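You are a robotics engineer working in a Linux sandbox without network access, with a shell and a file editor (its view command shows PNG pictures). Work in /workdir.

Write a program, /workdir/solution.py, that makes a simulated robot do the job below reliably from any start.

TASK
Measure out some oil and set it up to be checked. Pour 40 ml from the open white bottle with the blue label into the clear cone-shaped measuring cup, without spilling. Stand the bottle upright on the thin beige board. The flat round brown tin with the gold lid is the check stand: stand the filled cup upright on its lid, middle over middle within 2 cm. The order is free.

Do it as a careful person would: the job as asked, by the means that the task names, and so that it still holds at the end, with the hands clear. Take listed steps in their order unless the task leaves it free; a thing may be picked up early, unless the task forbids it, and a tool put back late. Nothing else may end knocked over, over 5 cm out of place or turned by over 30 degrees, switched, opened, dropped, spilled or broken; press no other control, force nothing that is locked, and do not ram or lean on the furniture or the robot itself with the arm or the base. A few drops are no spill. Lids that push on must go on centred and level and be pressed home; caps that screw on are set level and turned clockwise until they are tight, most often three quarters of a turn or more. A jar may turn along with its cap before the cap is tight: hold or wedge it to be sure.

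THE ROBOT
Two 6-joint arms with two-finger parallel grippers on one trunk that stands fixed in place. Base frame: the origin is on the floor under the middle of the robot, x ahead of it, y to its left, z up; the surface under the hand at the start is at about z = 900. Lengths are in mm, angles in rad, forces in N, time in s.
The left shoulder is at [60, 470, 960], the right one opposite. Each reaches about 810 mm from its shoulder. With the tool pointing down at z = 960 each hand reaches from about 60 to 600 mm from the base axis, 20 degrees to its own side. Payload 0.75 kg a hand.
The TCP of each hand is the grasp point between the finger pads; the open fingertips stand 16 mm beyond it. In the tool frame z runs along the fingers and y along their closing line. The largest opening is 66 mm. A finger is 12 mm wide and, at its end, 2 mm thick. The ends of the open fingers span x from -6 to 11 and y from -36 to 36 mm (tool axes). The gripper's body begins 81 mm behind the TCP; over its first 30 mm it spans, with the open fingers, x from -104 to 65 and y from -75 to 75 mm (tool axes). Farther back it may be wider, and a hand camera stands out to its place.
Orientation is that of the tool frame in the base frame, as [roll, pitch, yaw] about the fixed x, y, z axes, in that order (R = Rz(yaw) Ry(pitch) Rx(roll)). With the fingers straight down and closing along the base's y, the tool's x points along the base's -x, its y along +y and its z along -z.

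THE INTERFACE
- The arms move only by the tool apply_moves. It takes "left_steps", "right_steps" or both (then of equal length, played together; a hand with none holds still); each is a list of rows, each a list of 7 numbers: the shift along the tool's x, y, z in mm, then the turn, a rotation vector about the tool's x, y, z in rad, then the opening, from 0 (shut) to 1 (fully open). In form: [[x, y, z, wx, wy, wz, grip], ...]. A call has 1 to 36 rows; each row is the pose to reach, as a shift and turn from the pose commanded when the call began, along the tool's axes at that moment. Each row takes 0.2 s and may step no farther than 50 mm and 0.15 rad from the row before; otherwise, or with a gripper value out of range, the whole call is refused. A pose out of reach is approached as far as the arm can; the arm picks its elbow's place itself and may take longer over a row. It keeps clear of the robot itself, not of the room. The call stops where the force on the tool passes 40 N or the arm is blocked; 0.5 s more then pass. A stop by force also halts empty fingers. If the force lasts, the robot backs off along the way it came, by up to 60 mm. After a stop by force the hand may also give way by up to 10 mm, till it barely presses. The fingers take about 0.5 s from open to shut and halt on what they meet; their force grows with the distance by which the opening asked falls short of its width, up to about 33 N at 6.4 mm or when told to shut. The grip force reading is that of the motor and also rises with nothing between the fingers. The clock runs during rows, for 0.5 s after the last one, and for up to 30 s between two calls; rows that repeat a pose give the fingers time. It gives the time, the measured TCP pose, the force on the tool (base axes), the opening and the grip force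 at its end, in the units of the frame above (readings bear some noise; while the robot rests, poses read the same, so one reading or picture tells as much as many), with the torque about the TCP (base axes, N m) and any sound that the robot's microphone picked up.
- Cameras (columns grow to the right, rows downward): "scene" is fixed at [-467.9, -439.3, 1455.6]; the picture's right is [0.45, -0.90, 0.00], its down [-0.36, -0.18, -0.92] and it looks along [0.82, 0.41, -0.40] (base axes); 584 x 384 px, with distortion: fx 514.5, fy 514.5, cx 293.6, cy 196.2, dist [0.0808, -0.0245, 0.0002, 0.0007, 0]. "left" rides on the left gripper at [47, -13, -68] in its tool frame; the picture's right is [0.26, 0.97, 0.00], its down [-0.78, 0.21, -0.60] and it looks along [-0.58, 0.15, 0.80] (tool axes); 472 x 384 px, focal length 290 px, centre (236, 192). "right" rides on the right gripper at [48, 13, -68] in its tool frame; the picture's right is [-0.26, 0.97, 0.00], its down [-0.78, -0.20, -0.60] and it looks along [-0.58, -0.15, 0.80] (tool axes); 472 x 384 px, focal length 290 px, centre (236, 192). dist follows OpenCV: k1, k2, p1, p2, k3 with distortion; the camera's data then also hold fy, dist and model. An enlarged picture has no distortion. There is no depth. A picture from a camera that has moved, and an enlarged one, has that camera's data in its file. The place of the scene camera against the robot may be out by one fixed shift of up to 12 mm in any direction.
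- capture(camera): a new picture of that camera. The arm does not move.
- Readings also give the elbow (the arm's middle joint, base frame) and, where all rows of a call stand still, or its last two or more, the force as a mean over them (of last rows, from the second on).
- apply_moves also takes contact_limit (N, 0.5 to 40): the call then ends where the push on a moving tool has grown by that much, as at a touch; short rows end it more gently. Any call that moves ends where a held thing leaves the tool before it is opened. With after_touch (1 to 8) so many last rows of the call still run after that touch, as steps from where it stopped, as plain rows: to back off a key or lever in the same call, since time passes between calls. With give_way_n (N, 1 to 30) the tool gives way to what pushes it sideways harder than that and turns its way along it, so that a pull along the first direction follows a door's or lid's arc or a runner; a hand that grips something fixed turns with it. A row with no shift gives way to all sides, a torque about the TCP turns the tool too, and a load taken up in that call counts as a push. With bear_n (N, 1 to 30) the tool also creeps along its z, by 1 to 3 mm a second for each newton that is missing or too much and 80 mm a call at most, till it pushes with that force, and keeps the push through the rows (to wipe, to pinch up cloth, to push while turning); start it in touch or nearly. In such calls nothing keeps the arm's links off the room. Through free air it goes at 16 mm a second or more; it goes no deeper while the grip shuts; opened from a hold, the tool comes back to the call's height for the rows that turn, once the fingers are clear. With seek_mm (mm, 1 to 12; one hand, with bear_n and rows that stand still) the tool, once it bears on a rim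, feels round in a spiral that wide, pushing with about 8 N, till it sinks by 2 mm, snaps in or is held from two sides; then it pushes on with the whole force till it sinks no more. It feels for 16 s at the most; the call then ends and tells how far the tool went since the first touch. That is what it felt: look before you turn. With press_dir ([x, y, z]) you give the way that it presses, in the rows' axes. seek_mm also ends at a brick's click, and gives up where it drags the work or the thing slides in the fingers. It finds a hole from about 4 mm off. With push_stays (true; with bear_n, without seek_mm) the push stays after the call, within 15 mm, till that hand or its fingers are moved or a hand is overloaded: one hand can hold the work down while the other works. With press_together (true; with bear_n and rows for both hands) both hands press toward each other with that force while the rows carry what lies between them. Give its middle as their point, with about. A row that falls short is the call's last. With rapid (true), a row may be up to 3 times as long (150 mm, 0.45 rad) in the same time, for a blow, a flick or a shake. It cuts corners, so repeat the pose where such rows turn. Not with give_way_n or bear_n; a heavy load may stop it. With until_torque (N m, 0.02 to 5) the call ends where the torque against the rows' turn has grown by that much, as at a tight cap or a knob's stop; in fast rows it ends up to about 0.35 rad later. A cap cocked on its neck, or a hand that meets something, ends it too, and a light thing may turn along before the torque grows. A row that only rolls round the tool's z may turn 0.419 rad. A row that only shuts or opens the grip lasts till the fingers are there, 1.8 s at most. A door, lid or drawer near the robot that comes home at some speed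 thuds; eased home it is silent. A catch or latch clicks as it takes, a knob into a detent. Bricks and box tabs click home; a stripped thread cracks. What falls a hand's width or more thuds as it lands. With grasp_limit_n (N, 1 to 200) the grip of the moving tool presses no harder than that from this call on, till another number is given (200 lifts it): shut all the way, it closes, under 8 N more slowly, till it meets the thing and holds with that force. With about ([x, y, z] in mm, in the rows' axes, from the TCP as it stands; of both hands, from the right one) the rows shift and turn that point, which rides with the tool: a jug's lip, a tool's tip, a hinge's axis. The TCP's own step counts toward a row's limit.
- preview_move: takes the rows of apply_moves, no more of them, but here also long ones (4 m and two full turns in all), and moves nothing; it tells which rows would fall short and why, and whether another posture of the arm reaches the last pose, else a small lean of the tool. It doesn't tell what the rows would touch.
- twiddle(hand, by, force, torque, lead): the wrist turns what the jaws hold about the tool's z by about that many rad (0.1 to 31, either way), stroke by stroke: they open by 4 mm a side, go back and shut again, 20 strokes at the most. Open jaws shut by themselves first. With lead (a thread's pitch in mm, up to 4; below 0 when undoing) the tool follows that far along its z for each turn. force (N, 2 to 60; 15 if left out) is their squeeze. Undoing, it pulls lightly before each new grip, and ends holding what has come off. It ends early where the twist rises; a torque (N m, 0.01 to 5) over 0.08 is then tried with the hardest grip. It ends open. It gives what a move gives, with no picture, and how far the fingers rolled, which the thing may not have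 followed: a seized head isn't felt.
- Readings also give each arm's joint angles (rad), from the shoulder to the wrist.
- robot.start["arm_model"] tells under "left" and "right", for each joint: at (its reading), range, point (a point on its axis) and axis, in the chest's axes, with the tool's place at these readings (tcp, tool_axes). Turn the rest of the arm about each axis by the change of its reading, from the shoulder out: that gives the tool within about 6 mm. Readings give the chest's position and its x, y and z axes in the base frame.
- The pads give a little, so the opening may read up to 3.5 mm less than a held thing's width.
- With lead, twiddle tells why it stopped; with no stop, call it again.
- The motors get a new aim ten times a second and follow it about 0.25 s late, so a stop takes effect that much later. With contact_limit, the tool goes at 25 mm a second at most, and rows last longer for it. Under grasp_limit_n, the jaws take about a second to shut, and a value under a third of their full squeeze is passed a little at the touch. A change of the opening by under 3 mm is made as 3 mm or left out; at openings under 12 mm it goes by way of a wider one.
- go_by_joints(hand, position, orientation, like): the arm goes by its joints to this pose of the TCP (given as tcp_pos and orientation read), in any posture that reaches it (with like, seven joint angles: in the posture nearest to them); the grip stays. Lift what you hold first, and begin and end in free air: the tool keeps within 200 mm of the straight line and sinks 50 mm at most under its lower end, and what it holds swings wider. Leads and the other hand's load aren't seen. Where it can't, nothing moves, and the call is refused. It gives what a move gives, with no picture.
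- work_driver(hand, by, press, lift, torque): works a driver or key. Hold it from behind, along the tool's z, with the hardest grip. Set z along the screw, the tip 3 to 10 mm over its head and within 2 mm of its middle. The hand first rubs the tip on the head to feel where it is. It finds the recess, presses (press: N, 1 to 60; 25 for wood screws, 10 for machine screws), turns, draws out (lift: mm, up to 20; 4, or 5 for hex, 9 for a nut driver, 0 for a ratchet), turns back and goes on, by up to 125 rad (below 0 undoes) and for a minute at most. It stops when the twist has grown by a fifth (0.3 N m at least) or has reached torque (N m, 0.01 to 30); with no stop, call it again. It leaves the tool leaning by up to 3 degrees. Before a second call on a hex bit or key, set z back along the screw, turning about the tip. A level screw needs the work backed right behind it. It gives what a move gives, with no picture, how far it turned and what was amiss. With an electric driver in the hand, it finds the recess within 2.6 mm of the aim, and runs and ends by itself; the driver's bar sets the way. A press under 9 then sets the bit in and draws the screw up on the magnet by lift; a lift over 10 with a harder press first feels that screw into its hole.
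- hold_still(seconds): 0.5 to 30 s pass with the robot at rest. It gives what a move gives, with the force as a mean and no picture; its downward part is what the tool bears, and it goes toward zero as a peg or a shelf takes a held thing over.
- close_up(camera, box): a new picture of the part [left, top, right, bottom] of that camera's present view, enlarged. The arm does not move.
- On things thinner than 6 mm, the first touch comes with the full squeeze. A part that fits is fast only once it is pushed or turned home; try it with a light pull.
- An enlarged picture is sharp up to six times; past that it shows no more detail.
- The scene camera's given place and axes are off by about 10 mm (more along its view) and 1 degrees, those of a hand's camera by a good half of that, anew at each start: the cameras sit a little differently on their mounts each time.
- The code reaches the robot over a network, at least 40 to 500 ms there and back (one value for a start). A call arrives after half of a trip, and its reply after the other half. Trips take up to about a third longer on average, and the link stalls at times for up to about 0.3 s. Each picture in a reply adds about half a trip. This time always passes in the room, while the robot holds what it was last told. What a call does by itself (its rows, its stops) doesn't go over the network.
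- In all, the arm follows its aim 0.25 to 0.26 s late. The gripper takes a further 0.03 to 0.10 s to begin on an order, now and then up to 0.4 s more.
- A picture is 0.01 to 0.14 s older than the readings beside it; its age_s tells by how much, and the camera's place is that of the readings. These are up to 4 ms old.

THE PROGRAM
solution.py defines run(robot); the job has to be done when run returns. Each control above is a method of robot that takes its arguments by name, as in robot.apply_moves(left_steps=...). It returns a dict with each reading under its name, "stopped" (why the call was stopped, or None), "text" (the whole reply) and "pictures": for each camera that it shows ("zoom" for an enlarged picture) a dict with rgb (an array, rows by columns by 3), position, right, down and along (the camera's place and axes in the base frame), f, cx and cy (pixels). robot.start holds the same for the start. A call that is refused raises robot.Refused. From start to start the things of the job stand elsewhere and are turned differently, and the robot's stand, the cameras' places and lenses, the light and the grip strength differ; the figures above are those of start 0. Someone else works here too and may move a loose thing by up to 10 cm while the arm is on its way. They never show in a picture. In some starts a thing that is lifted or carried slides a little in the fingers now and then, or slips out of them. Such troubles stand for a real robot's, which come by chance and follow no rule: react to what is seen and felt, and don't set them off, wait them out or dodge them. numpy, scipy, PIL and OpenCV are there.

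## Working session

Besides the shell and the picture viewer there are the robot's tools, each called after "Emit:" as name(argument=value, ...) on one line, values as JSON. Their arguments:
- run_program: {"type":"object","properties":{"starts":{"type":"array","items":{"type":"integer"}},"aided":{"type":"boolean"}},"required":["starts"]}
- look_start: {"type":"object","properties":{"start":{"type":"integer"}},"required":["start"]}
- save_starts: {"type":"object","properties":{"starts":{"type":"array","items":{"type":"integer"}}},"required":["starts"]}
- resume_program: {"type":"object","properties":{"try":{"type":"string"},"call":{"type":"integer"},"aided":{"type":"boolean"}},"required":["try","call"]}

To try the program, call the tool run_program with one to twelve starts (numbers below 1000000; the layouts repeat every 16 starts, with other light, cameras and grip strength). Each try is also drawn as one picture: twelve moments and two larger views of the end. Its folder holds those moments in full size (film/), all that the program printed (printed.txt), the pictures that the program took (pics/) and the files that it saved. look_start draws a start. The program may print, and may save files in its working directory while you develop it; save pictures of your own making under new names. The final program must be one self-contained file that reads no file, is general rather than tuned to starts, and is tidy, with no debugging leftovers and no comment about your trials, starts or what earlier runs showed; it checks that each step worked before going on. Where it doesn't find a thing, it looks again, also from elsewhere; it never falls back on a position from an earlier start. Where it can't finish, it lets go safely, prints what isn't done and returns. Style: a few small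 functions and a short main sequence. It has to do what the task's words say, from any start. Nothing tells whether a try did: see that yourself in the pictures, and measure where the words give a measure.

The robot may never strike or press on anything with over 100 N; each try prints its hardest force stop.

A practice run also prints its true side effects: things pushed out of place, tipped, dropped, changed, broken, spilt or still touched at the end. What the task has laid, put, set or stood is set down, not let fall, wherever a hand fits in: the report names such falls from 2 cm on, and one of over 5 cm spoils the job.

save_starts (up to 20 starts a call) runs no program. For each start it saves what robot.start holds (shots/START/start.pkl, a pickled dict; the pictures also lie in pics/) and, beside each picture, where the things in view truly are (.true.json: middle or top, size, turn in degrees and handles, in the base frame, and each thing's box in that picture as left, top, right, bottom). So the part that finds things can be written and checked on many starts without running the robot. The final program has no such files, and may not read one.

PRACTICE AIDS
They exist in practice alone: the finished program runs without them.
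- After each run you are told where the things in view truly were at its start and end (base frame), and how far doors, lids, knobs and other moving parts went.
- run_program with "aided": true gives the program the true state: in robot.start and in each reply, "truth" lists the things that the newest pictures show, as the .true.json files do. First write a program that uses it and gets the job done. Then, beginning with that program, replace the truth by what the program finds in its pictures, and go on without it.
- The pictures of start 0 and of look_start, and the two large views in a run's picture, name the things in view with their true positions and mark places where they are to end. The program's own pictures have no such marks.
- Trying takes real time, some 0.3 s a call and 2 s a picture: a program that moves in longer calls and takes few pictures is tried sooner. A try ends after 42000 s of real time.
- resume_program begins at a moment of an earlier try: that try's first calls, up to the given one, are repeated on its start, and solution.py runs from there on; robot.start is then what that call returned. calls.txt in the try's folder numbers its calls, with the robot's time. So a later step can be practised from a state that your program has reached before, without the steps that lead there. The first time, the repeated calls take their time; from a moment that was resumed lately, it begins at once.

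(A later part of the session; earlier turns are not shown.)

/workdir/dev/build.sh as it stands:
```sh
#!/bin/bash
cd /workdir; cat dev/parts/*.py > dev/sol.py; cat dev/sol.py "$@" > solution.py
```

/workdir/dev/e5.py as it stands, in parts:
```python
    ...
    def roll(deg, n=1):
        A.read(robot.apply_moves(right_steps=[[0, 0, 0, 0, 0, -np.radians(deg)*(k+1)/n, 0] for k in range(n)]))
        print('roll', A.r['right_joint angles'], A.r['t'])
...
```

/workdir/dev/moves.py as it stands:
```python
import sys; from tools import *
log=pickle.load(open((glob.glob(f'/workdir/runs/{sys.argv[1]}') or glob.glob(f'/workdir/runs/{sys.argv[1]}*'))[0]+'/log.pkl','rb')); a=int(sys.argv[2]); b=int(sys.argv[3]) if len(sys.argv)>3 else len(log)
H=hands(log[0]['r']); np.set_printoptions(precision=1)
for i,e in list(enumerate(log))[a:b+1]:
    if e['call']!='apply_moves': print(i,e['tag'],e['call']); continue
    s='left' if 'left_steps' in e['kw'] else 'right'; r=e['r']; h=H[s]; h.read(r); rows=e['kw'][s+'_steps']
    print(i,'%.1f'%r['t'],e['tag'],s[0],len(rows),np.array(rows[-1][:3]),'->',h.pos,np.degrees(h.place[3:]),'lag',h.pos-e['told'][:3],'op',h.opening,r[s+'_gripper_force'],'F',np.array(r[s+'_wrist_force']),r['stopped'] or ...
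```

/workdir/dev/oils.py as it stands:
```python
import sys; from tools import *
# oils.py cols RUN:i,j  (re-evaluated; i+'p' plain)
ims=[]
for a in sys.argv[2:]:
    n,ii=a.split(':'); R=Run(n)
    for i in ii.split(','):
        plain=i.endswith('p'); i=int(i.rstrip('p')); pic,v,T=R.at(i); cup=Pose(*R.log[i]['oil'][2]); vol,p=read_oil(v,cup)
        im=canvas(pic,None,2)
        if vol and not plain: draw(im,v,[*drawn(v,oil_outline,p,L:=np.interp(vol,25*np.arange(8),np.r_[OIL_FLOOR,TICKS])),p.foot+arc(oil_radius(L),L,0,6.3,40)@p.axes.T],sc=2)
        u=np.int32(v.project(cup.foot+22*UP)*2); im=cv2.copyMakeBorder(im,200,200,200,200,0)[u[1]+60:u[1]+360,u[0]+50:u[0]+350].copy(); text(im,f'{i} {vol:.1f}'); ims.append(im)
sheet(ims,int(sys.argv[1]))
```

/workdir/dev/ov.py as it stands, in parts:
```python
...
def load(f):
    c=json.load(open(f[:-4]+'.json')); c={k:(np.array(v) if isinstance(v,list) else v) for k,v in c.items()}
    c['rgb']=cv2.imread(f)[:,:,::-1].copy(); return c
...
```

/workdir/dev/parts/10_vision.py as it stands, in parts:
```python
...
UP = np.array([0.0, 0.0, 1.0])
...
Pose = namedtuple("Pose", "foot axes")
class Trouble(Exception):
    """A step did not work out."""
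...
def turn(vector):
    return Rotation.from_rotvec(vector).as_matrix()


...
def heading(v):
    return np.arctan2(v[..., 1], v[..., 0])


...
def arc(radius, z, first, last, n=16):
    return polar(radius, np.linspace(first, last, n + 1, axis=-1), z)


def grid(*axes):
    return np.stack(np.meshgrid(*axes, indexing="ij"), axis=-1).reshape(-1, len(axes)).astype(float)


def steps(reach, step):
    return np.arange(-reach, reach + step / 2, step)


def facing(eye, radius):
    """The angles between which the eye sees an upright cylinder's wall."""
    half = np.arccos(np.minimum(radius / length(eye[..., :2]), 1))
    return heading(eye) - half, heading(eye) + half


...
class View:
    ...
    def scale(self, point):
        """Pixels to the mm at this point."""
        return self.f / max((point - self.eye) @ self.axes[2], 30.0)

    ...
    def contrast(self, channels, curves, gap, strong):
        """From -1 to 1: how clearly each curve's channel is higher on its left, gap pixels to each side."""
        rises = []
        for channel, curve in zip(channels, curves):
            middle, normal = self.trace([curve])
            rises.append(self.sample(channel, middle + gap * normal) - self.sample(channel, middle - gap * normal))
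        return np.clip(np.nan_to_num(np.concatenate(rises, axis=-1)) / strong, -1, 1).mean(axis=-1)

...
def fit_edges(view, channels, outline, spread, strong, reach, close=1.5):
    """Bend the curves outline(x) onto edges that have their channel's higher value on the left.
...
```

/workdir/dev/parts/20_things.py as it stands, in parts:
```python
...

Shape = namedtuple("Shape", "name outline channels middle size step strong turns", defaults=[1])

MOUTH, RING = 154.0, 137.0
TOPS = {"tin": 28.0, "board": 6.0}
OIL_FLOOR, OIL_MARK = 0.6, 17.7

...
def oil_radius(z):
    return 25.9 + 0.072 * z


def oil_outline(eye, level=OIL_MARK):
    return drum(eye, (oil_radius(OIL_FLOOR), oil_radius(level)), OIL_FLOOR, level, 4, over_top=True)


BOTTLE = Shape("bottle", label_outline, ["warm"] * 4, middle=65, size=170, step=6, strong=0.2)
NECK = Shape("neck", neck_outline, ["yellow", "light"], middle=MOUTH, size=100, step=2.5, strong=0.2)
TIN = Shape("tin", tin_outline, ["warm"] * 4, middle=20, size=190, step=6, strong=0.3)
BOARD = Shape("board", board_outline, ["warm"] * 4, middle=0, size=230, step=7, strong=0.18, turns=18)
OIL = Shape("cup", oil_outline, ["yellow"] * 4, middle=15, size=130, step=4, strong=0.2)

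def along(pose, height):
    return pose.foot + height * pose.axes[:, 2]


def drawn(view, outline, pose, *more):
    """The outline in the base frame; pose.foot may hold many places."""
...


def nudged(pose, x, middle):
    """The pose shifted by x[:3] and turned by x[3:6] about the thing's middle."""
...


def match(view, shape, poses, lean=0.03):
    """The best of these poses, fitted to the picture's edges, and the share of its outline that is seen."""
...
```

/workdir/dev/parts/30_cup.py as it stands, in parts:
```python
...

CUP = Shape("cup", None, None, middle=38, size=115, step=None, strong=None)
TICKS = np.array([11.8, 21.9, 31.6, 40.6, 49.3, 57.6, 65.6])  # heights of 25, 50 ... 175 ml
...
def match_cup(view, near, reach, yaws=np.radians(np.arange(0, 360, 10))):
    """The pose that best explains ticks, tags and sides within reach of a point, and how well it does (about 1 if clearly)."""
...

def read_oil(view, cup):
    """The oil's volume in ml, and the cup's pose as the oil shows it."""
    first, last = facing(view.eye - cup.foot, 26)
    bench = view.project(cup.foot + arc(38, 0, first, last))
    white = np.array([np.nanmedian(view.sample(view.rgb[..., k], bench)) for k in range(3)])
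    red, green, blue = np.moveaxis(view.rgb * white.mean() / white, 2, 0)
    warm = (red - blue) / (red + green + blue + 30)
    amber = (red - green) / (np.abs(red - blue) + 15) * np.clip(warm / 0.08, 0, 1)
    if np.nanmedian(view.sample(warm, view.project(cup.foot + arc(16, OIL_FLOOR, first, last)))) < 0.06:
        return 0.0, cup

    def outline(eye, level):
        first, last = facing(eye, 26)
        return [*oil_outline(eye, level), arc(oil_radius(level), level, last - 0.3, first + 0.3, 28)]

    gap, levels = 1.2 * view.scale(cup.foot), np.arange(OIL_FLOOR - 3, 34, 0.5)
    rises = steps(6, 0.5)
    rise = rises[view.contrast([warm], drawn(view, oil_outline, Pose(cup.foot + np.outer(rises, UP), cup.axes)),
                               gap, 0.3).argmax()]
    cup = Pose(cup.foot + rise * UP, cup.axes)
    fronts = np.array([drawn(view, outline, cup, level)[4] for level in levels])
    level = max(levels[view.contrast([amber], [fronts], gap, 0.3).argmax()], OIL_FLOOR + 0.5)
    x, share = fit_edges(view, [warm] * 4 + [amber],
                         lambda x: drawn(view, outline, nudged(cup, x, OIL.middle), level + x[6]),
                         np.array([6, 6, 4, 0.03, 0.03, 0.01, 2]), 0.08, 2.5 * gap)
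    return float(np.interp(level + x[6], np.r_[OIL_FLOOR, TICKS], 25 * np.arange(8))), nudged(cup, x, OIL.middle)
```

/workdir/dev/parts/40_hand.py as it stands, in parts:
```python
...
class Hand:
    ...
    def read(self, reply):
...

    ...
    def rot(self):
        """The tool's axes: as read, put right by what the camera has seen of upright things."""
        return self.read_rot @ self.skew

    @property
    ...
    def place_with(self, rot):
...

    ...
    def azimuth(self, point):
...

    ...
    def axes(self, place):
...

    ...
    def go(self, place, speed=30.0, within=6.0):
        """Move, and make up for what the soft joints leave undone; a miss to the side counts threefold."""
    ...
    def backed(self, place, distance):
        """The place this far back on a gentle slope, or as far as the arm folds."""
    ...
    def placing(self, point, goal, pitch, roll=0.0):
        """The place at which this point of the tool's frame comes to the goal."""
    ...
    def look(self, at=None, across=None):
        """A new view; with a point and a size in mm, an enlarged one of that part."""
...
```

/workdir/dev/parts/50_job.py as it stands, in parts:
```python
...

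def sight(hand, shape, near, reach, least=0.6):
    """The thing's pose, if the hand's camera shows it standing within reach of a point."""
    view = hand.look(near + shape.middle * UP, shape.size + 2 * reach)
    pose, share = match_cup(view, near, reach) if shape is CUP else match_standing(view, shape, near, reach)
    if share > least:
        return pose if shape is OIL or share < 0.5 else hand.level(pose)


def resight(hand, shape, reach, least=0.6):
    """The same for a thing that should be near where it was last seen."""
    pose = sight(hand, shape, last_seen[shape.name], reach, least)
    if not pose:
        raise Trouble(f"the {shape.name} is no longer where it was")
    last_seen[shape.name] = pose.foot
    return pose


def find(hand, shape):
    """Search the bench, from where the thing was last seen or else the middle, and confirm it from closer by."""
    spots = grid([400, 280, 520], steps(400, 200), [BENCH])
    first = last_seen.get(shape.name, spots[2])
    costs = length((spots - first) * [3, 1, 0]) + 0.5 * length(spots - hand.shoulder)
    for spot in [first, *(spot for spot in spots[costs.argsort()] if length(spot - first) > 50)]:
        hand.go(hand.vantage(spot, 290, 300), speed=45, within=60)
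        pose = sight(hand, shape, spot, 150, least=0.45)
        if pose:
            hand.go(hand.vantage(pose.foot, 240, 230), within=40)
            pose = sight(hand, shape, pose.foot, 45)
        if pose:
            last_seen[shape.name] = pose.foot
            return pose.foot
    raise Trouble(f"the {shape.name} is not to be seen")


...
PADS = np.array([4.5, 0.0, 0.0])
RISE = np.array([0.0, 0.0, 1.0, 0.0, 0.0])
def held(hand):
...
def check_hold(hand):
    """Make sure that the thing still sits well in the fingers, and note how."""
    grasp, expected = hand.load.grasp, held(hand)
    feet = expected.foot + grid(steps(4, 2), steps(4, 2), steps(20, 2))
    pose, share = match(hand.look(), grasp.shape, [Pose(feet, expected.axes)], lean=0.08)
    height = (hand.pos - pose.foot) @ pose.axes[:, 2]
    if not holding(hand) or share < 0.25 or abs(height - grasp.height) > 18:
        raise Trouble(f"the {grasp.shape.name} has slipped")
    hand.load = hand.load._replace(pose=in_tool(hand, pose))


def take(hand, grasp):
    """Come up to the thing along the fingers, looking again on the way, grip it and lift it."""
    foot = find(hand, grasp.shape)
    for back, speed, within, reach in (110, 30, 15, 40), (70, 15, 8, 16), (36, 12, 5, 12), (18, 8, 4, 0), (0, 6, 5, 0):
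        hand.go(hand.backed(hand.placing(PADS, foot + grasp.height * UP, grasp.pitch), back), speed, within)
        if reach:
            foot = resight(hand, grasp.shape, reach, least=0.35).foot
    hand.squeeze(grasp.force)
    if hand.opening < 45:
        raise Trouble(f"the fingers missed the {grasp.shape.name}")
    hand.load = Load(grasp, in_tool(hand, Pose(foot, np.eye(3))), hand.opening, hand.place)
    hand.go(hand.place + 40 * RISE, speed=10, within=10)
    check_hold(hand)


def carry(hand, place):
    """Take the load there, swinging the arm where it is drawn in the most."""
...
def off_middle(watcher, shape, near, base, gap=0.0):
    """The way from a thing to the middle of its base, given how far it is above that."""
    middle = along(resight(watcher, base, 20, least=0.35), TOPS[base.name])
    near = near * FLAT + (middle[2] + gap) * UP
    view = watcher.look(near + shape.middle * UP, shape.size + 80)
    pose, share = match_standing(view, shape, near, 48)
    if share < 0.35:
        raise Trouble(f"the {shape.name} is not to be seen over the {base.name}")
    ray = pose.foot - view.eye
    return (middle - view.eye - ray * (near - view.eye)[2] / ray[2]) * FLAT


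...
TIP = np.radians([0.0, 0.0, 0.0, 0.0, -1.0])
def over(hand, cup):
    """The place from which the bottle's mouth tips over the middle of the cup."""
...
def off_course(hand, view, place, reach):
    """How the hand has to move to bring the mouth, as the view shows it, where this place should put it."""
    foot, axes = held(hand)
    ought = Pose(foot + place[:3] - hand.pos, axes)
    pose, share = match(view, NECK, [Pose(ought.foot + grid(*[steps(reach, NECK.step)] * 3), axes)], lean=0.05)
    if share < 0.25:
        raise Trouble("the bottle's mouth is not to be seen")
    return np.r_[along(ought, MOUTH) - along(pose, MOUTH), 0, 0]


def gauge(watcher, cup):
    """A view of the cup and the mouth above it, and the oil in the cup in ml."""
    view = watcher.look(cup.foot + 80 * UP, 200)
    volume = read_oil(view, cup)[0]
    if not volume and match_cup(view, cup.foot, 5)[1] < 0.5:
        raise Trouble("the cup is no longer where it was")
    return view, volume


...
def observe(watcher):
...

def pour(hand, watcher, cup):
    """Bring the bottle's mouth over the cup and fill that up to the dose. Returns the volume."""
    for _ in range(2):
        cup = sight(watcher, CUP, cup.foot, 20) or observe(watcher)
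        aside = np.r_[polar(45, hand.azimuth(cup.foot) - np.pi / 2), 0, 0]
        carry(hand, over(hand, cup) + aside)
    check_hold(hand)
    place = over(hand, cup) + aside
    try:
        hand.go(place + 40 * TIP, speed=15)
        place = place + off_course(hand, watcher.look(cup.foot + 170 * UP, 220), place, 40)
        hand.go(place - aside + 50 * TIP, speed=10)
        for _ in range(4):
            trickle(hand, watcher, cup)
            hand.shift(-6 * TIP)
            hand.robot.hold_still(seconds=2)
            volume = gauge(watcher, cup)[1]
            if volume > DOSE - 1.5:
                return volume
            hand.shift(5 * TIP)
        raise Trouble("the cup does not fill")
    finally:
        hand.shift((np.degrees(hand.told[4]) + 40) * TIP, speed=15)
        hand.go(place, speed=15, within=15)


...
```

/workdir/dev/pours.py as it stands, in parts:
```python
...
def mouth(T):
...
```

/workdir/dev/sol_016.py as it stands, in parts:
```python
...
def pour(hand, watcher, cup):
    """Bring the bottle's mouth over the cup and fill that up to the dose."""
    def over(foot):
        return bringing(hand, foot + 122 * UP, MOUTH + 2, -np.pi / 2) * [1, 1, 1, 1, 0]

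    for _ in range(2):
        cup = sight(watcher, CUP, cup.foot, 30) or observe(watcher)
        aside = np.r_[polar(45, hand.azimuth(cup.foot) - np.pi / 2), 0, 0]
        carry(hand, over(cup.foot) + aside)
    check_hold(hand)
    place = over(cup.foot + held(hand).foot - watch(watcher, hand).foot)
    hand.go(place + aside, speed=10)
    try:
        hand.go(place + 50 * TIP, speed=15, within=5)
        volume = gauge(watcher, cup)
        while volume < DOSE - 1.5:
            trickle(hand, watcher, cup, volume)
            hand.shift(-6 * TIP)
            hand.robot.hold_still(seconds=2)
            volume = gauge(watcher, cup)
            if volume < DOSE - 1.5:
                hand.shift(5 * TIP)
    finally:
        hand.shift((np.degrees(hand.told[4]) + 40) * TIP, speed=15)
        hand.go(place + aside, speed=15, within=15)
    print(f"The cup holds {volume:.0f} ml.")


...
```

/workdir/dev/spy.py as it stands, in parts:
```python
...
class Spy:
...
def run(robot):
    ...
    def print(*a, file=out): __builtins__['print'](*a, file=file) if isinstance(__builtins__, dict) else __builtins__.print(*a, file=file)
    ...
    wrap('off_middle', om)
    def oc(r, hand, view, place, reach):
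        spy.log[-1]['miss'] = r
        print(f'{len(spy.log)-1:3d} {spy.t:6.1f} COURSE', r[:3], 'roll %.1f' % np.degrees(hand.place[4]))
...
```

View /workdir/dev/v.png

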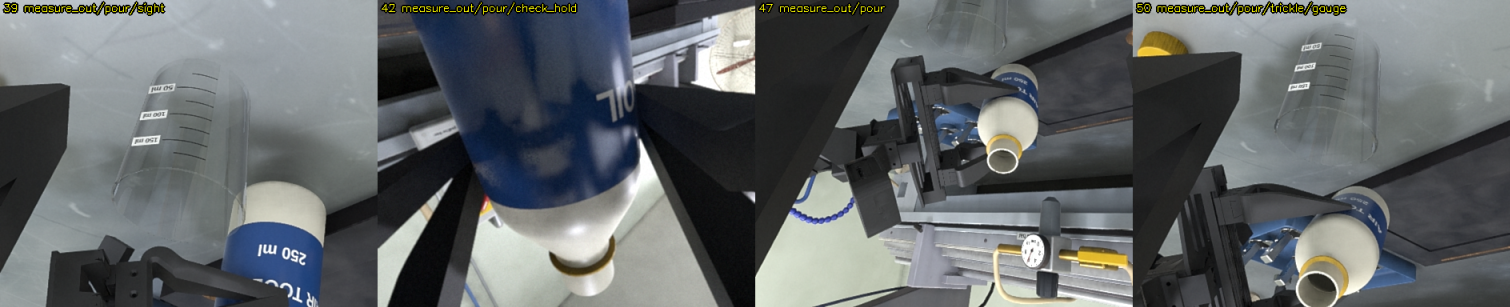

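```bash
cd /workdir/dev; python - <<'E'
s=open('parts/30_cup.py').read()
a=s.index('def read_oil')
s=s[:a]+'''def level_outline(eye, level):
    """The oil's outline, and the near edge of its surface, below which it looks redder."""
    first, last = facing(eye, 26)
    return [*oil_outline(eye, level), arc(oil_radius(level), level, last - 0.3, first + 0.3, 28)]


def read_oil(view, cup):
    """The oil's volume in ml, and the cup's pose as the oil shows it."""
    channels, gap = [view.yellow] * 4 + [view.warm - view.yellow], 1.2 * view.scale(cup.foot)
    tries = grid(steps(4.5, 1.5), steps(5, 1), np.arange(1.5, 36, 0.7))
    feet = cup.foot + tries[:, :2] @ view.axes[:2]
    scores = view.contrast(channels, drawn(view, level_outline, Pose(feet, cup.axes), tries[:, 2:]), gap, 0.15)
    if scores.max() < 0.25:
        return 0.0, cup
    cup, level = Pose(feet[scores.argmax()], cup.axes), tries[scores.argmax(), 2]
    x, _ = fit_edges(view, channels, lambda x: drawn(view, level_outline, nudged(cup, x, OIL.middle), level + x[6]),
                     np.array([5, 5, 5, 0.02, 0.02, 0.01, 2]), 0.1, 1.5 * gap)
    return float(np.interp(level + x[6], np.r_[OIL_FLOOR, TICKS], 25 * np.arange(8))), nudged(cup, x, OIL.middle)
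'''
s=s.replace('step=None, strong=None)','step=None, strong=None, sure=0.6)')
open('parts/30_cup.py','w').write(s)

s=open('parts/20_things.py').read()
s=s.replace('step strong turns"','step strong sure turns"')
s=s.replace('step=6, strong=0.2)','step=6, strong=0.2, sure=0.72)').replace('step=2.5, strong=0.2)','step=2.5, strong=0.2, sure=0.6)').replace('strong=0.3)','strong=0.3, sure=0.65)').replace('strong=0.18,','strong=0.18, sure=0.7,').replace('step=4, strong=0.2)','step=4, strong=0.2, sure=0.6)')
open('parts/20_things.py','w').write(s)

s=open('parts/40_hand.py').read()
s=s.replace("        return self.read_rot @ self.skew\n","        roll = turn(self.place_with(self.read_rot)[4] * UP)\n        return self.read_rot @ roll.T @ self.skew @ roll\n")
open('parts/40_hand.py','w').write(s)

s=open('parts/50_job.py').read()
s=s.replace('''def sight(hand, shape, near, reach, least=0.6):
    """The thing's pose, if the hand's camera shows it standing within reach of a point."""''','''def sight(hand, shape, near, reach, leeway=0.0):
    """The thing's pose, if the hand's camera shows it standing within reach of a point."""''')
s=s.replace('''    if share > least:
        return pose if shape is OIL or share < 0.5 else hand.level(pose)''','''    if share > shape.sure - leeway:
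        return hand.level(pose) if share > shape.sure and shape is not OIL else pose''')
s=s.replace("def resight(hand, shape, reach, least=0.6):","def resight(hand, shape, reach):").replace("last_seen[shape.name], reach, least)","last_seen[shape.name], reach, leeway=0.22)")
s=s.replace("spot, 150, least=0.45)","spot, 150, leeway=0.15)").replace(", least=0.35)",")").replace(", least=0.45)",")")
s=s.replace('''    for back, speed, within, reach in (110, 30, 15, 40), (70, 15, 8, 16), (36, 12, 5, 12), (18, 8, 4, 0), (0, 6, 5, 0):
        hand.go(hand.backed(hand.placing(PADS, foot + grasp.height * UP, grasp.pitch), back), speed, within)
        if reach:
            foot = resight(hand, grasp.shape, reach).foot
''','''    for back in 110, 72, 48, 32, 16, 0:
        place = hand.backed(hand.placing(PADS, foot + grasp.height * UP, grasp.pitch), back)
        hand.go(place, speed=6 + back / 5, within=max(back / 8, 4.5))
        if back:
            foot = resight(hand, grasp.shape, max(0.6 * back, 12)).foot
''')
s=s.replace("share < 0.25 or abs","share < 0.3 or abs").replace("    if share < 0.35:\n        raise Trouble(f\"the {shape.name} is not to be seen over","    if share < 0.3:\n        raise Trouble(f\"the {shape.name} is not to be seen over")
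s=s.replace('''    pose, share = match(view, NECK, [Pose(ought.foot + grid(*[steps(reach, NECK.step)] * 3), axes)], lean=0.05)
    if share < 0.25:''','''    feet = ought.foot + grid(steps(reach, NECK.step), steps(reach, NECK.step), steps(reach, 9)) @ view.axes
    pose, share = match(view, NECK, [Pose(feet, axes)], lean=0.05)
    if share < 0.4:''')
s=s.replace("cup.foot + 80 * UP, 200)","cup.foot + 90 * UP, 200)").replace("match_cup(view, cup.foot, 5)[1] < 0.5","match_cup(view, cup.foot, 8, heading(cup.axes.T[:1]))[1] < 0.42")
a=s.index("    for _ in range(2):\n        cup = sight"); b=s.index("        for _ in range(4):\n            trickle")
s=s[:a]+'''    for _ in range(2):
        cup = sight(watcher, CUP, cup.foot, 20) or observe(watcher)
        aside = np.r_[turn(hand.azimuth(cup.foot) * UP) @ [-40, -80, 0], 0, 0]
        place = over(hand, cup)
        place[2] = hand.load.origin[2] + 45
        carry(hand, place + aside)
    check_hold(hand)
    try:
        for part, reach in (1, 63), (0.35, 27):
            hand.go(place + part * aside + 42 * TIP, speed=15, within=8)
            view = watcher.look(along(held(hand), MOUTH) + (over(hand, cup) - place)[:3], 120 + 2 * reach)
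            place = place + off_course(hand, view, over(hand, cup) + part * aside, reach) + hand.place * FLAT5 - (place + part * aside) * FLAT5
        hand.go(place + 50 * TIP, speed=10)
'''+s[b:]
s=s.replace("hand.go(place, speed=15, within=15)","hand.go(place + aside, speed=15, within=15)")
open('parts/50_job.py','w').write(s)
E
grep -n "off_course" -A9 parts/50_job.py | sed -n 1,14p
```

```text
183:def off_course(hand, view, place, reach):
184-    """How the hand has to move to bring the mouth, as the view shows it, where this place should put it."""
185-    foot, axes = held(hand)
186-    ought = Pose(foot + place[:3] - hand.pos, axes)
187-    feet = ought.foot + grid(steps(reach, NECK.step), steps(reach, NECK.step), steps(reach, 9)) @ view.axes
188-    pose, share = match(view, NECK, [Pose(feet, axes)], lean=0.05)
189-    if share < 0.4:
190-        raise Trouble("the bottle's mouth is not to be seen")
191-    return np.r_[along(ought, MOUTH) - along(pose, MOUTH), 0, 0]
192-
--
210:        miss = off_course(hand, view, over(hand, cup), 18)
211-        hand.shift(np.clip(0.25 * (wanted - gain) + 0.08 * wanted, -1.5, 1.0) * TIP + 0.6 * miss * (length(miss) > 6))
212-        before, (view, volume) = volume, gauge(watcher, cup)
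```

```bash
cd /workdir/dev; python - <<'E'
s=open('parts/50_job.py').read()
a=s.index("def off_course"); b=s.index("    feet = ought.foot")
s=s[:a]+'''def off_course(hand, view, cup, place, reach):
    """What has to be added to the place to pour from, by where the view shows the bottle's mouth."""
    foot, axes = held(hand)
    ought = Pose(foot + (over(hand, cup) - place)[:3], axes)
'''+s[b:]
s=s.replace("off_course(hand, view, over(hand, cup), 18)","off_course(hand, view, cup, hand.place, 18)")
a=s.index("def pour("); b=s.index("        for _ in range(4):\n            trickle")
s=s[:a]+'''def pour(hand, watcher, cup):
    """Bring the bottle's mouth over the cup, by sight from the side, and fill that up to the dose."""
    for _ in range(2):
        cup = sight(watcher, CUP, cup.foot, 20) or observe(watcher)
        place, aside = over(hand, cup), np.r_[turn(hand.azimuth(cup.foot) * UP) @ [-40, -80, 0], 0, 0]
        beside = place + aside + (hand.load.origin[2] + 45 - place[2]) * RISE
        carry(hand, beside)
    check_hold(hand)
    try:
        hand.go(beside + 42 * TIP, speed=15, within=10)
        for now, then, reach in (1, 0.35, 63), (0.35, 0, 27):
            view = watcher.look(cup.foot + 170 * UP + now * aside[:3], 150 + 2 * reach)
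            place = place + off_course(hand, view, cup, place, reach)
            hand.go(place + then * aside + 48 * TIP, speed=10)
'''+s[b:]
open('parts/50_job.py','w').write(s)
s=open('spy.py').read()
s=s.replace("def oc(r, hand, view, place, reach)","def oc(r, hand, view, cup, place, reach)")
open('spy.py','w').write(s)
E
./build.sh dev/spy.py; cat > oilseq.py <<'E'
import sys; from tools import *
for n in sys.argv[1:]:
    R=Run(n); out=[]; t=0; fix=None
    for i,e in enumerate(R.log):
        if 'oil' in e:
            pic,v,T=R.at(i); cup=Pose(*e['oil'][2])
            if n=='019_start1':
                fix=fix or match_cup(v,cup.foot,20)[0]; cup=fix
            t0=time.time(); vol,p=read_oil(v,cup); t=time.time()-t0
            if vol or e['oil'][0] or (out and not out[-1].startswith('-')): out.append(f"{i}:{vol:.1f}({e['oil'][0]:.0f})")
    print(n,*out,'%.2fs'%t)
E
python oilseq.py 019_start1 016 017_start1 017_start2
```

```text
019_start1 126:6.4(62) 129:12.2(13) 131:12.1(12) 133:8.4(9) 135:10.4(11) 137:18.8(19) 139:21.5(22) 141:25.8(27) 143:29.1(31) 145:32.6(34) 147:35.2(37) 150:39.4(40) 0.13s
016 158:6.2(8) 160:12.4(14) 162:16.6(18) 164:19.4(21) 166:20.6(22) 168:28.6(30) 170:32.8(34) 172:34.1(37) 174:37.7(40) 177:37.7(40) 0.13s
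017_start1 111:12.6(40) 114:10.9(0) 117:8.7(10) 119:11.1(12) 121:13.4(14) 123:17.2(19) 125:23.6(24) 127:27.2(28) 129:29.4(31) 131:31.3(33) 133:33.6(35) 135:34.6(36) 137:36.2(37) 139:36.4(38) 141:37.5(39) 144:41.4(42) 0.13s
017_start2 134:7.8(9) 136:11.4(13) 138:15.2(16) 140:21.0(22) 142:23.3(24) 144:25.4(27) 146:32.8(34) 149:39.0(40) 0.13s
```

```bash
cd /workdir/dev; sed -i 's/OIL_FLOOR, OIL_MARK = 0.6, 17.7/OIL_FLOOR, OIL_MARK = 1.0, 17.7/' parts/20_things.py; ./build.sh dev/spy.py; python -c "import sol"
```

```text
(no output)
```

Emit:
run_program(starts=[13,2,3,7], aided=true)

```text
start 13: the program ran to its end; ended at 266 s after 284 calls; force stops 0; side effects: none; picture: runs/020_start13/film.png
truly, at the start (base frame, mm): oil bottle middle [301.0, -227.0, 979.0], turned -46.0 degrees; measuring cup middle [299.0, -51.0, 938.0], turned -35.0 degrees; batch board middle [374.0, -354.0, 903.0], turned 168.0 degrees; wax tin middle [355.0, 156.0, 914.0], turned 56.0 degrees; lid middle [300.0, -130.0, 908.0], turned -90.0 degrees; hinge arm middle [547.0, -329.0, 940.0], turned to -0.0 degrees (shut 0.0, open 100.0); hinge arm middle [547.0, -411.0, 940.0], turned to -0.0 degrees (shut 0.0, open 100.0); cup hinge middle [565.0, -328.0, 910.0], turned -88.0 degrees; door panel middle [644.0, 328.0, 963.0], turned -90.0 degrees; hinge arm middle [625.0, -329.0, 940.0], turned to -0.0 degrees (shut 0.0, open 100.0); cup hinge middle [565.0, -412.0, 910.0], turned -93.0 degrees; door panel middle [644.0, 331.0, 945.0], turned -91.0 degrees; door panel middle [645.0, 337.0, 927.0], turned -89.0 degrees
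truly, at the end (base frame, mm): oil bottle middle [365.0, -346.0, 985.0], turned -77.0 degrees; measuring cup middle [353.0, 159.0, 966.0], turned -17.0 degrees; batch board middle [374.0, -354.0, 903.0], turned 168.0 degrees; wax tin middle [355.0, 156.0, 914.0], turned 56.0 degrees; lid middle [300.0, -130.0, 908.0], turned -90.0 degrees; door panel middle [644.0, 328.0, 963.0], turned -90.0 degrees; door panel middle [644.0, 331.0, 945.0], turned -91.0 degrees; door panel middle [645.0, 337.0, 927.0], turned -89.0 degrees; door panel middle [645.0, 340.0, 909.0], turned -90.0 degrees; bored door panel middle [640.0, -65.0, 909.0], turned -89.0 degrees
truly, parts that move: hinge arm turns from 0 (shut) to 100 (open) degrees: -0 at the start, -0 to -0 on the way, -0 at the end; hinge arm turns from 0 (shut) to 100 (open) degrees: -0 at the start, -0 to -0 on the way, -0 at the end; hinge arm turns from 0 (shut) to 100 (open) degrees: -0 at the start, -0 to -0 on the way, -0 at the end; hinge arm turns from 0 (shut) to 100 (open) degrees: -0 at the start, -0 to -0 on the way, -0 at the end; hinge arm turns from 0 (shut) to 100 (open) degrees: -0 at the start, -0 to -0 on the way, -0 at the end; emergency stop button slides from 0 (shut) to 12 (open) mm: 0 at the start, 0 to 0 on the way, 0 at the end; mains switch turns from 0 (shut) to 90 (open) degrees: 90 at the start, 90 to 90 on the way, 90 at the end; drill head switch turns from 0 (shut) to 90 (open) degrees: 0 at the start, 0 to 0 on the way, 0 at the end
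163 The cup holds 44 ml.
207 The bottle stands on the board, 8 mm from its middle.
284 The cup stands on the tin, 4 mm from its middle.

start 2: the program ran to its end; ended at 246 s after 290 calls; force stops 0; side effects: none; picture: runs/020_start2/film.png
truly, at the start (base frame, mm): oil bottle middle [389.0, -113.0, 979.0], turned -142.0 degrees; measuring cup middle [296.0, 20.0, 938.0], turned -25.0 degrees; batch board middle [404.0, -356.0, 903.0], turned 101.0 degrees; wax tin middle [417.0, 285.0, 914.0], turned 27.0 degrees; lid middle [300.0, -80.0, 908.0], turned -90.0 degrees; door panel middle [644.0, 378.0, 963.0], turned -90.0 degrees; second cup bit middle [395.0, 859.0, 1102.0], turned to 0.0 degrees (shut 0.0, open 360.0); door panel middle [644.0, 381.0, 945.0], turned -91.0 degrees; hinge arm middle [547.0, -279.0, 940.0], turned to -0.0 degrees (shut 0.0, open 100.0); door panel middle [645.0, 387.0, 927.0], turned -89.0 degrees; second boring head middle [394.0, 859.0, 1290.0], slid to -0.0 (shut 0.0, open 192.0); door panel middle [645.0, 390.0, 909.0], turned -90.0 degrees; cup hinge middle [565.0, -278.0, 910.0], turned -88.0 degrees; hinge arm middle [547.0, -361.0, 940.0], turned to -0.0 degrees (shut 0.0, open 100.0)
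truly, at the end (base frame, mm): oil bottle middle [405.0, -349.0, 985.0], turned -168.0 degrees; measuring cup middle [411.0, 281.0, 966.0], turned 8.0 degrees; batch board middle [404.0, -356.0, 903.0], turned 101.0 degrees; wax tin middle [417.0, 285.0, 914.0], turned 27.0 degrees; lid middle [300.0, -80.0, 908.0], turned -90.0 degrees; door panel middle [644.0, 378.0, 963.0], turned -90.0 degrees; door panel middle [644.0, 381.0, 945.0], turned -91.0 degrees; door panel middle [645.0, 387.0, 927.0], turned -89.0 degrees; door panel middle [645.0, 390.0, 909.0], turned -90.0 degrees; bored door panel middle [640.0, -15.0, 909.0], turned -89.0 degrees
truly, parts that move: second cup bit turns from 0 (shut) to 360 (open) degrees: 0 at the start, 0 to 0 on the way, 0 at the end; hinge arm turns from 0 (shut) to 100 (open) degrees: -0 at the start, -0 to -0 on the way, -0 at the end; second boring head slides from 0 (shut) to 192 (open) mm: -0 at the start, -0 to -0 on the way, -0 at the end; hinge arm turns from 0 (shut) to 100 (open) degrees: -0 at the start, -0 to -0 on the way, -0 at the end; hinge arm turns from 0 (shut) to 100 (open) degrees: -0 at the start, -0 to -0 on the way, -0 at the end; hinge arm turns from 0 (shut) to 100 (open) degrees: -0 at the start, -0 to -0 on the way, -0 at the end; hinge arm turns from 0 (shut) to 100 (open) degrees: -0 at the start, -0 to -0 on the way, -0 at the end; air valve lever turns from 0 (shut) to 90 (open) degrees: 90 at the start, 90 to 90 on the way, 90 at the end
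162 The cup holds 44 ml.
231 The bottle stands on the board, 5 mm from its middle.
290 The cup stands on the tin, 5 mm from its middle.

start 3: the program ran to its end; ended at 277 s after 247 calls; force stops 1, the hardest at 40 N; side effects: none; picture: runs/020_start3/film.png
truly, at the start (base frame, mm): oil bottle middle [468.0, -79.0, 979.0], turned 35.0 degrees; measuring cup middle [428.0, 58.0, 938.0], turned 98.0 degrees; batch board middle [304.0, -324.0, 903.0], turned -56.0 degrees; wax tin middle [306.0, 75.0, 914.0], turned 144.0 degrees; lid middle [300.0, -130.0, 908.0], turned -90.0 degrees; second cup bit middle [395.0, 809.0, 1102.0], turned to 0.0 degrees (shut 0.0, open 360.0); second boring head middle [394.0, 809.0, 1290.0], slid to -0.0 (shut 0.0, open 192.0); second depth wheel middle [349.0, 809.0, 1398.0], turned to 180.0 degrees (shut 0.0, open 180.0); hinge arm middle [547.0, -329.0, 940.0], turned to -0.0 degrees (shut 0.0, open 100.0); door panel middle [644.0, 328.0, 963.0], turned -90.0 degrees; door panel middle [644.0, 331.0, 945.0], turned -91.0 degrees; door panel middle [645.0, 337.0, 927.0], turned -89.0 degrees
truly, at the end (base frame, mm): oil bottle middle [307.0, -313.0, 985.0], turned 25.0 degrees; measuring cup middle [308.0, 67.0, 966.0], turned 90.0 degrees; batch board middle [304.0, -324.0, 903.0], turned -56.0 degrees; wax tin middle [306.0, 75.0, 914.0], turned 144.0 degrees; lid middle [300.0, -130.0, 908.0], turned -90.0 degrees; hinge arm middle [547.0, -329.0, 940.0], turned to -0.0 degrees (shut 0.0, open 100.0)
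truly, parts that move: second cup bit turns from 0 (shut) to 360 (open) degrees: 0 at the start, 0 to 0 on the way, 0 at the end; second boring head slides from 0 (shut) to 192 (open) mm: -0 at the start, -0 to -0 on the way, -0 at the end; second depth wheel turns from 0 (shut) to 180 (open) degrees: 180 at the start, 180 to 180 on the way, 180 at the end; hinge arm turns from 0 (shut) to 100 (open) degrees: -0 at the start, -0 to -0 on the way, -0 at the end; hinge arm turns from 0 (shut) to 100 (open) degrees: -0 at the start, -0 to -0 on the way, -0 at the end; hinge arm turns from 0 (shut) to 100 (open) degrees: -0 at the start, -0 to -0 on the way, -0 at the end; hinge arm turns from 0 (shut) to 100 (open) degrees: -0 at the start, -0 to -0 on the way, -0 at the end; hinge arm turns from 0 (shut) to 100 (open) degrees: -0 at the start, -0 to -0 on the way, -0 at the end
151 The cup holds 40 ml.
182 The bottle stands on the board, 8 mm from its middle.
183 Trouble: the right arm stopped: stopped in row 14 (right hand): the force on the tool passed its limit at 40 N (the readings are from after the stop) (hand on the other arm); the commanded pose is now the measured one.
247 The cup stands on the tin, 8 mm from its middle.

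start 7: the program ran to its end; ended at 248 s after 284 calls; force stops 0; side effects: none; picture: runs/020_start7/film.png
truly, at the start (base frame, mm): oil bottle middle [400.0, -190.0, 979.0], turned -90.0 degrees; measuring cup middle [425.0, -99.0, 938.0], turned 46.0 degrees; batch board middle [367.0, -330.0, 903.0], turned 59.0 degrees; wax tin middle [369.0, 212.0, 914.0], turned 40.0 degrees; lid middle [300.0, -130.0, 908.0], turned -90.0 degrees; second cup bit middle [395.0, 809.0, 1102.0], turned to 0.0 degrees (shut 0.0, open 360.0); second boring head middle [394.0, 809.0, 1290.0], slid to -0.0 (shut 0.0, open 192.0); hinge arm middle [547.0, -329.0, 940.0], turned to -0.0 degrees (shut 0.0, open 100.0); cup hinge middle [565.0, -328.0, 910.0], turned -88.0 degrees; hinge arm middle [547.0, -411.0, 940.0], turned to -0.0 degrees (shut 0.0, open 100.0); door panel middle [644.0, 328.0, 963.0], turned -90.0 degrees; hinge arm middle [625.0, -329.0, 940.0], turned to -0.0 degrees (shut 0.0, open 100.0); door panel middle [644.0, 331.0, 945.0], turned -91.0 degrees; cup hinge middle [565.0, -412.0, 910.0], turned -93.0 degrees; door panel middle [645.0, 337.0, 927.0], turned -89.0 degrees
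truly, at the end (base frame, mm): oil bottle middle [360.0, -324.0, 985.0], turned -105.0 degrees; measuring cup middle [369.0, 218.0, 966.0], turned 63.0 degrees; batch board middle [367.0, -330.0, 903.0], turned 59.0 degrees; wax tin middle [369.0, 212.0, 914.0], turned 40.0 degrees; lid middle [300.0, -130.0, 908.0], turned -90.0 degrees; door panel middle [644.0, 328.0, 963.0], turned -90.0 degrees; door panel middle [644.0, 331.0, 945.0], turned -91.0 degrees; door panel middle [645.0, 337.0, 927.0], turned -89.0 degrees; door panel middle [645.0, 340.0, 909.0], turned -90.0 degrees; bored door panel middle [640.0, -65.0, 909.0], turned -89.0 degrees
truly, parts that move: second cup bit turns from 0 (shut) to 360 (open) degrees: 0 at the start, 0 to 0 on the way, 0 at the end; second boring head slides from 0 (shut) to 192 (open) mm: -0 at the start, -0 to -0 on the way, -0 at the end; hinge arm turns from 0 (shut) to 100 (open) degrees: -0 at the start, -0 to -0 on the way, -0 at the end; hinge arm turns from 0 (shut) to 100 (open) degrees: -0 at the start, -0 to -0 on the way, -0 at the end; hinge arm turns from 0 (shut) to 100 (open) degrees: -0 at the start, -0 to -0 on the way, -0 at the end; hinge arm turns from 0 (shut) to 100 (open) degrees: -0 at the start, -0 to -0 on the way, -0 at the end; hinge arm turns from 0 (shut) to 100 (open) degrees: -0 at the start, -0 to -0 on the way, -0 at the end; air valve lever turns from 0 (shut) to 90 (open) degrees: 90 at the start, 90 to 90 on the way, 90 at the end
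156 The cup holds 41 ml.
205 The bottle stands on the board, 4 mm from its middle.
284 The cup stands on the tin, 7 mm from its middle.
```

```bash
cd /workdir/dev; for r in 13 2 3 7; do python pours.py 020_start$r | awk 'NR<=3 || !/vol 0.0/' | cut -c1-150; echo; done; python moves.py 020_start3 178 186 | cut -c1-200
```

```text
43 vol None tilt 41 cup 0.00 neck 0.75 seen [-26.9 -89.2 178.8] true [-19.2 -79.  182.6] miss [  8.  -18.   15.9]
46 vol None tilt 48 cup 0.00 neck 0.83 seen [  2.3 -45.2 164. ] true [  8.8 -36.8 166.2] miss [ 0.5 -1.8 -2.1]
48 vol 0.0 tilt 48 cup 0.50 neck 0.84 seen [ 13.4 -19.2 164.4] true [ 19.3 -11.8 166.2] miss [ 0.1  0.3 -1.9]
132 vol 8.0 tilt 87 cup 0.00 neck 0.84 seen [  5.2  -1.3 123.7] true [ 12.4   5.9 128.9] miss [ 3.7  0.6 -2.8]
134 vol 12.6 tilt 87 cup 0.00 neck 0.84 seen [  5.4  -1.3 123.7] true [ 12.8   5.  128.9] miss [ 3.7  0.5 -2.9]
136 vol 14.8 tilt 87 cup 0.00 neck 0.83 seen [  5.2  -1.3 123.2] true [ 12.8   5.  128.9] miss [ 3.6  0.6 -2.6]
138 vol 18.9 tilt 89 cup 0.00 neck 0.86 seen [  5.4  -1.6 122.4] true [ 12.9   5.1 127.3] miss [ 3.4  0.9 -3.2]
140 vol 26.0 tilt 89 cup 0.00 neck 0.84 seen [  5.1  -1.9 121.2] true [ 12.7   5.1 127.3] miss [ 3.7  1.2 -2.9]
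142 vol 32.2 tilt 89 cup 0.00 neck 0.84 seen [  4.7  -2.2 120.4] true [ 12.6   5.1 125.3] miss [ 4.1  1.5 -1.6]
144 vol 35.0 tilt 88 cup 0.00 neck 0.83 seen [  5.4  -2.7 122.8] true [ 13.2   4.2 127.6] miss [ 4.   2.  -2.8]
146 vol 34.7 tilt 88 cup 0.00 neck 0.84 seen [  5.4  -2.4 122.7] true [ 13.4   4.2 127.6] miss [ 3.9  1.7 -2.7]
148 vol 35.5 tilt 88 cup 0.00 neck 0.84 seen [  5.4  -2.3 122.6] true [ 13.3   4.2 127.6] miss [ 3.9  1.6 -2.6]
150 vol 36.8 tilt 88 cup 0.00 neck 0.84 seen [  4.9  -3.  121.4] true [ 12.1   4.6 126.6] miss [ 4.4  2.3 -1.4]
152 vol 37.3 tilt 88 cup 0.00 neck 0.83 seen [  5.   -2.8 121.6] true [ 13.2   4.2 126.6] miss [ 4.2  2.  -1.6]
154 vol 37.8 tilt 88 cup 0.00 neck 0.83 seen [  4.7  -2.2 120.9] true [ 12.5   5.  126.6] miss [ 4.4  1.5 -1.2]
156 vol 37.6 tilt 88 cup 0.00 neck 0.84 seen [  4.8  -2.  120.9] true [ 12.5   5.  126.6] miss [ 4.   1.3 -1.6]
158 vol 44.1 tilt 88 cup 0.00
161 vol 44.5 tilt 83 cup 0.00

42 vol None tilt 40 cup 0.00 neck 0.75 seen [ -42.5 -126.   176.4] true [ -23.9 -109.6  185.5] miss [17.4 19.5  4.1]
45 vol None tilt 46 cup 0.00 neck 0.81 seen [  0.8 -47.1 170.8] true [ 14.7 -32.3 178.1] miss [-8.7 -1.5 -3.3]
47 vol 0.0 tilt 46 cup 0.49 neck 0.84 seen [  6.1 -18.3 165.3] true [ 18.7  -4.9 172.1] miss [-2.8 -1.9  1.6]
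139 vol 8.9 tilt 90 cup 0.00 neck 0.83 seen [ -8.3  -2.4 118.3] true [  5.8   8.9 129. ] miss [ 2.  -0.7  0.5]
141 vol 12.3 tilt 90 cup 0.00 neck 0.83 seen [ -8.5  -2.5 118.5] true [  5.9   8.9 129. ] miss [ 1.9 -0.7  0.1]
143 vol 15.7 tilt 91 cup 0.00 neck 0.81 seen [ -8.6  -3.  117.8] true [  5.6   8.9 127.7] miss [ 2.1 -0.2  0.3]
145 vol 22.5 tilt 92 cup 0.00 neck 0.83 seen [ -8.9  -2.5 117.2] true [  5.4   8.9 127.4] miss [ 2.2 -0.8  0.1]
147 vol 27.5 tilt 91 cup 0.00 neck 0.81 seen [ -8.5  -3.6 117.9] true [  6.3   8.  128.7] miss [ 2.2  0.5 -0.3]
149 vol 28.5 tilt 91 cup 0.00 neck 0.81 seen [ -8.5  -3.6 118.2] true [  6.3   8.  128.7] miss [ 2.3  0.4 -0.4]
151 vol 31.9 tilt 92 cup 0.00 neck 0.83 seen [ -8.9  -2.2 117.6] true [  4.9   9.8 127.4] miss [ 2.1 -1.1 -0.5]
153 vol 32.6 tilt 92 cup 0.00 neck 0.83 seen [ -8.6  -1.9 118.1] true [  4.6   9.7 127.4] miss [ 1.8 -1.4 -0.9]
155 vol 34.7 tilt 92 cup 0.00 neck 0.83 seen [ -8.8  -2.6 117.7] true [  5.7   8.9 128.4] miss [ 2.  -0.7 -1. ]
157 vol 38.9 tilt 92 cup 0.00
160 vol 44.1 tilt 86 cup 0.00

42 vol None tilt 40 cup 0.00 neck 0.75 seen [ -12.2 -105.8  168. ] true [-15.  -88.6 174.5] miss [-11.6  -0.9   7.5]
47 vol None tilt 47 cup 0.00 neck 0.78 seen [ -5.2 -45.4 170.2] true [ -7.9 -30.5 175.1] miss [ 2.8 -2.3 -0.7]
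49 vol 0.0 tilt 46 cup 0.54 neck 0.81 seen [  7.7 -17.7 166.1] true [  7.1  -5.6 171.1] miss [ 0.7 -2.8  1.6]
131 vol 8.2 tilt 85 cup 0.00 neck 0.89 seen [  0.3  -2.6 118.9] true [  0.6   7.8 126.5] miss [1.6 0.7 4.8]
133 vol 10.0 tilt 85 cup 0.00 neck 0.88 seen [  0.4  -2.6 119.1] true [  0.3   7.3 126.5] miss [1.6 0.7 4.8]
135 vol 13.4 tilt 86 cup 0.00 neck 0.89 seen [ -0.2  -2.  117.6] true [ -0.3   8.6 125.2] miss [1.7 0.1 5.1]
137 vol 23.6 tilt 87 cup 0.00 neck 0.88 seen [ -0.3  -3.  116.6] true [ -0.4   7.3 123.9] miss [1.9 1.2 5.4]
139 vol 22.4 tilt 85 cup 0.00 neck 0.88 seen [ -0.4  -1.2 117.9] true [ -0.2   8.5 125.5] miss [ 1.8 -0.7  5.5]
141 vol 23.7 tilt 86 cup 0.00 neck 0.86 seen [ -0.4  -2.4 116.7] true [ -0.3   8.6 124.2] miss [2.  0.6 5.5]
143 vol 27.6 tilt 87 cup 0.00 neck 0.88 seen [ -0.9  -1.9 115.5] true [ -0.7   8.6 123.9] miss [1.9 0.  5.6]
145 vol 34.0 tilt 87 cup 0.00
148 vol 40.1 tilt 82 cup 0.00

45 vol None tilt 40 cup 0.00 neck 0.81 seen [ -26.8 -110.8  179.7] true [-19.9 -98.3 183.5] miss [ 3.7  7.4 10.7]
47 vol None tilt 46 cup 0.00 neck 0.80 seen [ -4.8 -46.6 164. ] true [  0.2 -35.9 168.1] miss [-1.9 -0.7 -1.6]
49 vol 0.0 tilt 46 cup 0.82 neck 0.80 seen [  8.2 -19.3 164.7] true [ 13.2  -9.2 167.1] miss [-0.8 -0.1 -1. ]
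133 vol 7.8 tilt 86 cup 0.00 neck 0.92 seen [  3.   -0.  121.9] true [  9.9   8.2 127.2] miss [-2.3 -1.9 -0.3]
135 vol 8.6 tilt 86 cup 0.00 neck 0.89 seen [  2.9  -0.2 121.4] true [ 10.    8.2 127.2] miss [-2.1 -1.6  0.1]
137 vol 9.2 tilt 86 cup 0.00 neck 0.92 seen [  2.5   1.  120.6] true [  8.9   8.9 127.2] miss [-2.2 -3.   0.2]
139 vol 13.1 tilt 87 cup 0.00 neck 0.91 seen [  2.4   0.4 119.5] true [  9.7   8.3 125.9] miss [-2.1 -2.2  0.3]
141 vol 16.1 tilt 88 cup 0.00 neck 0.89 seen [  1.7   0.8 117.6] true [  8.6   9.6 123.6] miss [-1.8 -2.7  1.5]
143 vol 25.7 tilt 89 cup 0.00 neck 0.88 seen [  1.7   0.4 117.5] true [  7.8   8.9 123.3] miss [-2.  -2.3  0.8]
145 vol 32.1 tilt 88 cup 0.00 neck 0.89 seen [  2.1  -1.1 118.2] true [  9.1   8.2 124.6] miss [-1.9 -0.7  0.6]
147 vol 33.0 tilt 87 cup 0.00 neck 0.88 seen [  2.3   0.3 119.7] true [  8.6   8.9 125.9] miss [-2.1 -2.2  0.5]
149 vol 34.4 tilt 87 cup 0.00 neck 0.88 seen [  2.5   0.5 120.1] true [  8.8   9.  125.9] miss [-2.2 -2.4  0.1]
151 vol 40.0 tilt 87 cup 0.00
154 vol 40.7 tilt 82 cup 0.00

178 193.3 stand_bottle/stand/release/squeeze r 1 [0. 0. 0.] -> [ 316.2 -317.3  989.1] [13.6 -0.4] lag [0.6 0.2 2.6] op 65.9 0.1 F [ 0.   1.2 -0.1]  
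179 195.8 stand_bottle/stand/release/go r 8 [  0.4   0.  -77.3] -> [ 252.3 -355.2 1004.2] [14.1 -0. ] lag [ 1.2  0.7 -1. ] op 65.9 0.1 F [9.2 4.7 0.3]  
180 197.7 stand_bottle/stand/release/go r 5 [-121.9   -1.3  -31.2] -> [ 248.2 -357.3 1128.3] [13.7  0.1] lag [-2.9 -1.4 -2.7] op 65.9 0.1 F [-5.  -4.  -9.1]  
181 stand_bottle/stand/off_middle/sight close_up
182 stand_bottle/stand/off_middle close_up
183 202.7 stand_cup/go r 14 [-83.8 185.4 104.4] -> [ 268.3 -165.7 1202.2] [89.5 54.8] lag [0. 0. 0.] op 65.9 0.1 F [ 9.  10.4 15.6] stopped in row 14 (right hand): the force on the tool passed its lim
184 203.7 let_go/release/squeeze r 1 [0. 0. 0.] -> [ 269.4 -166.  1200.6] [89.6 54.5] lag [ 1.1 -0.3 -1.6] op 65.9 0.0 F [10.1 11.4 15.7]  
185 206.2 let_go/release/go r 8 [ 43.3 -61.  -19.4] -> [ 228.2 -225.5 1219. ] [89.2 54.2] lag [ 2.4  2.  -2. ] op 65.9 0.0 F [ 8.8 10.6 11.8]  
186 207.2 let_go/release/go r 1 [0. 0. 0.] -> [ 227.4 -226.4 1218.7] [89.3 54.2] lag [ 1.6  1.1 -2.2] op 65.9 0.0 F [ 8.8  9.8 12.7]  
```

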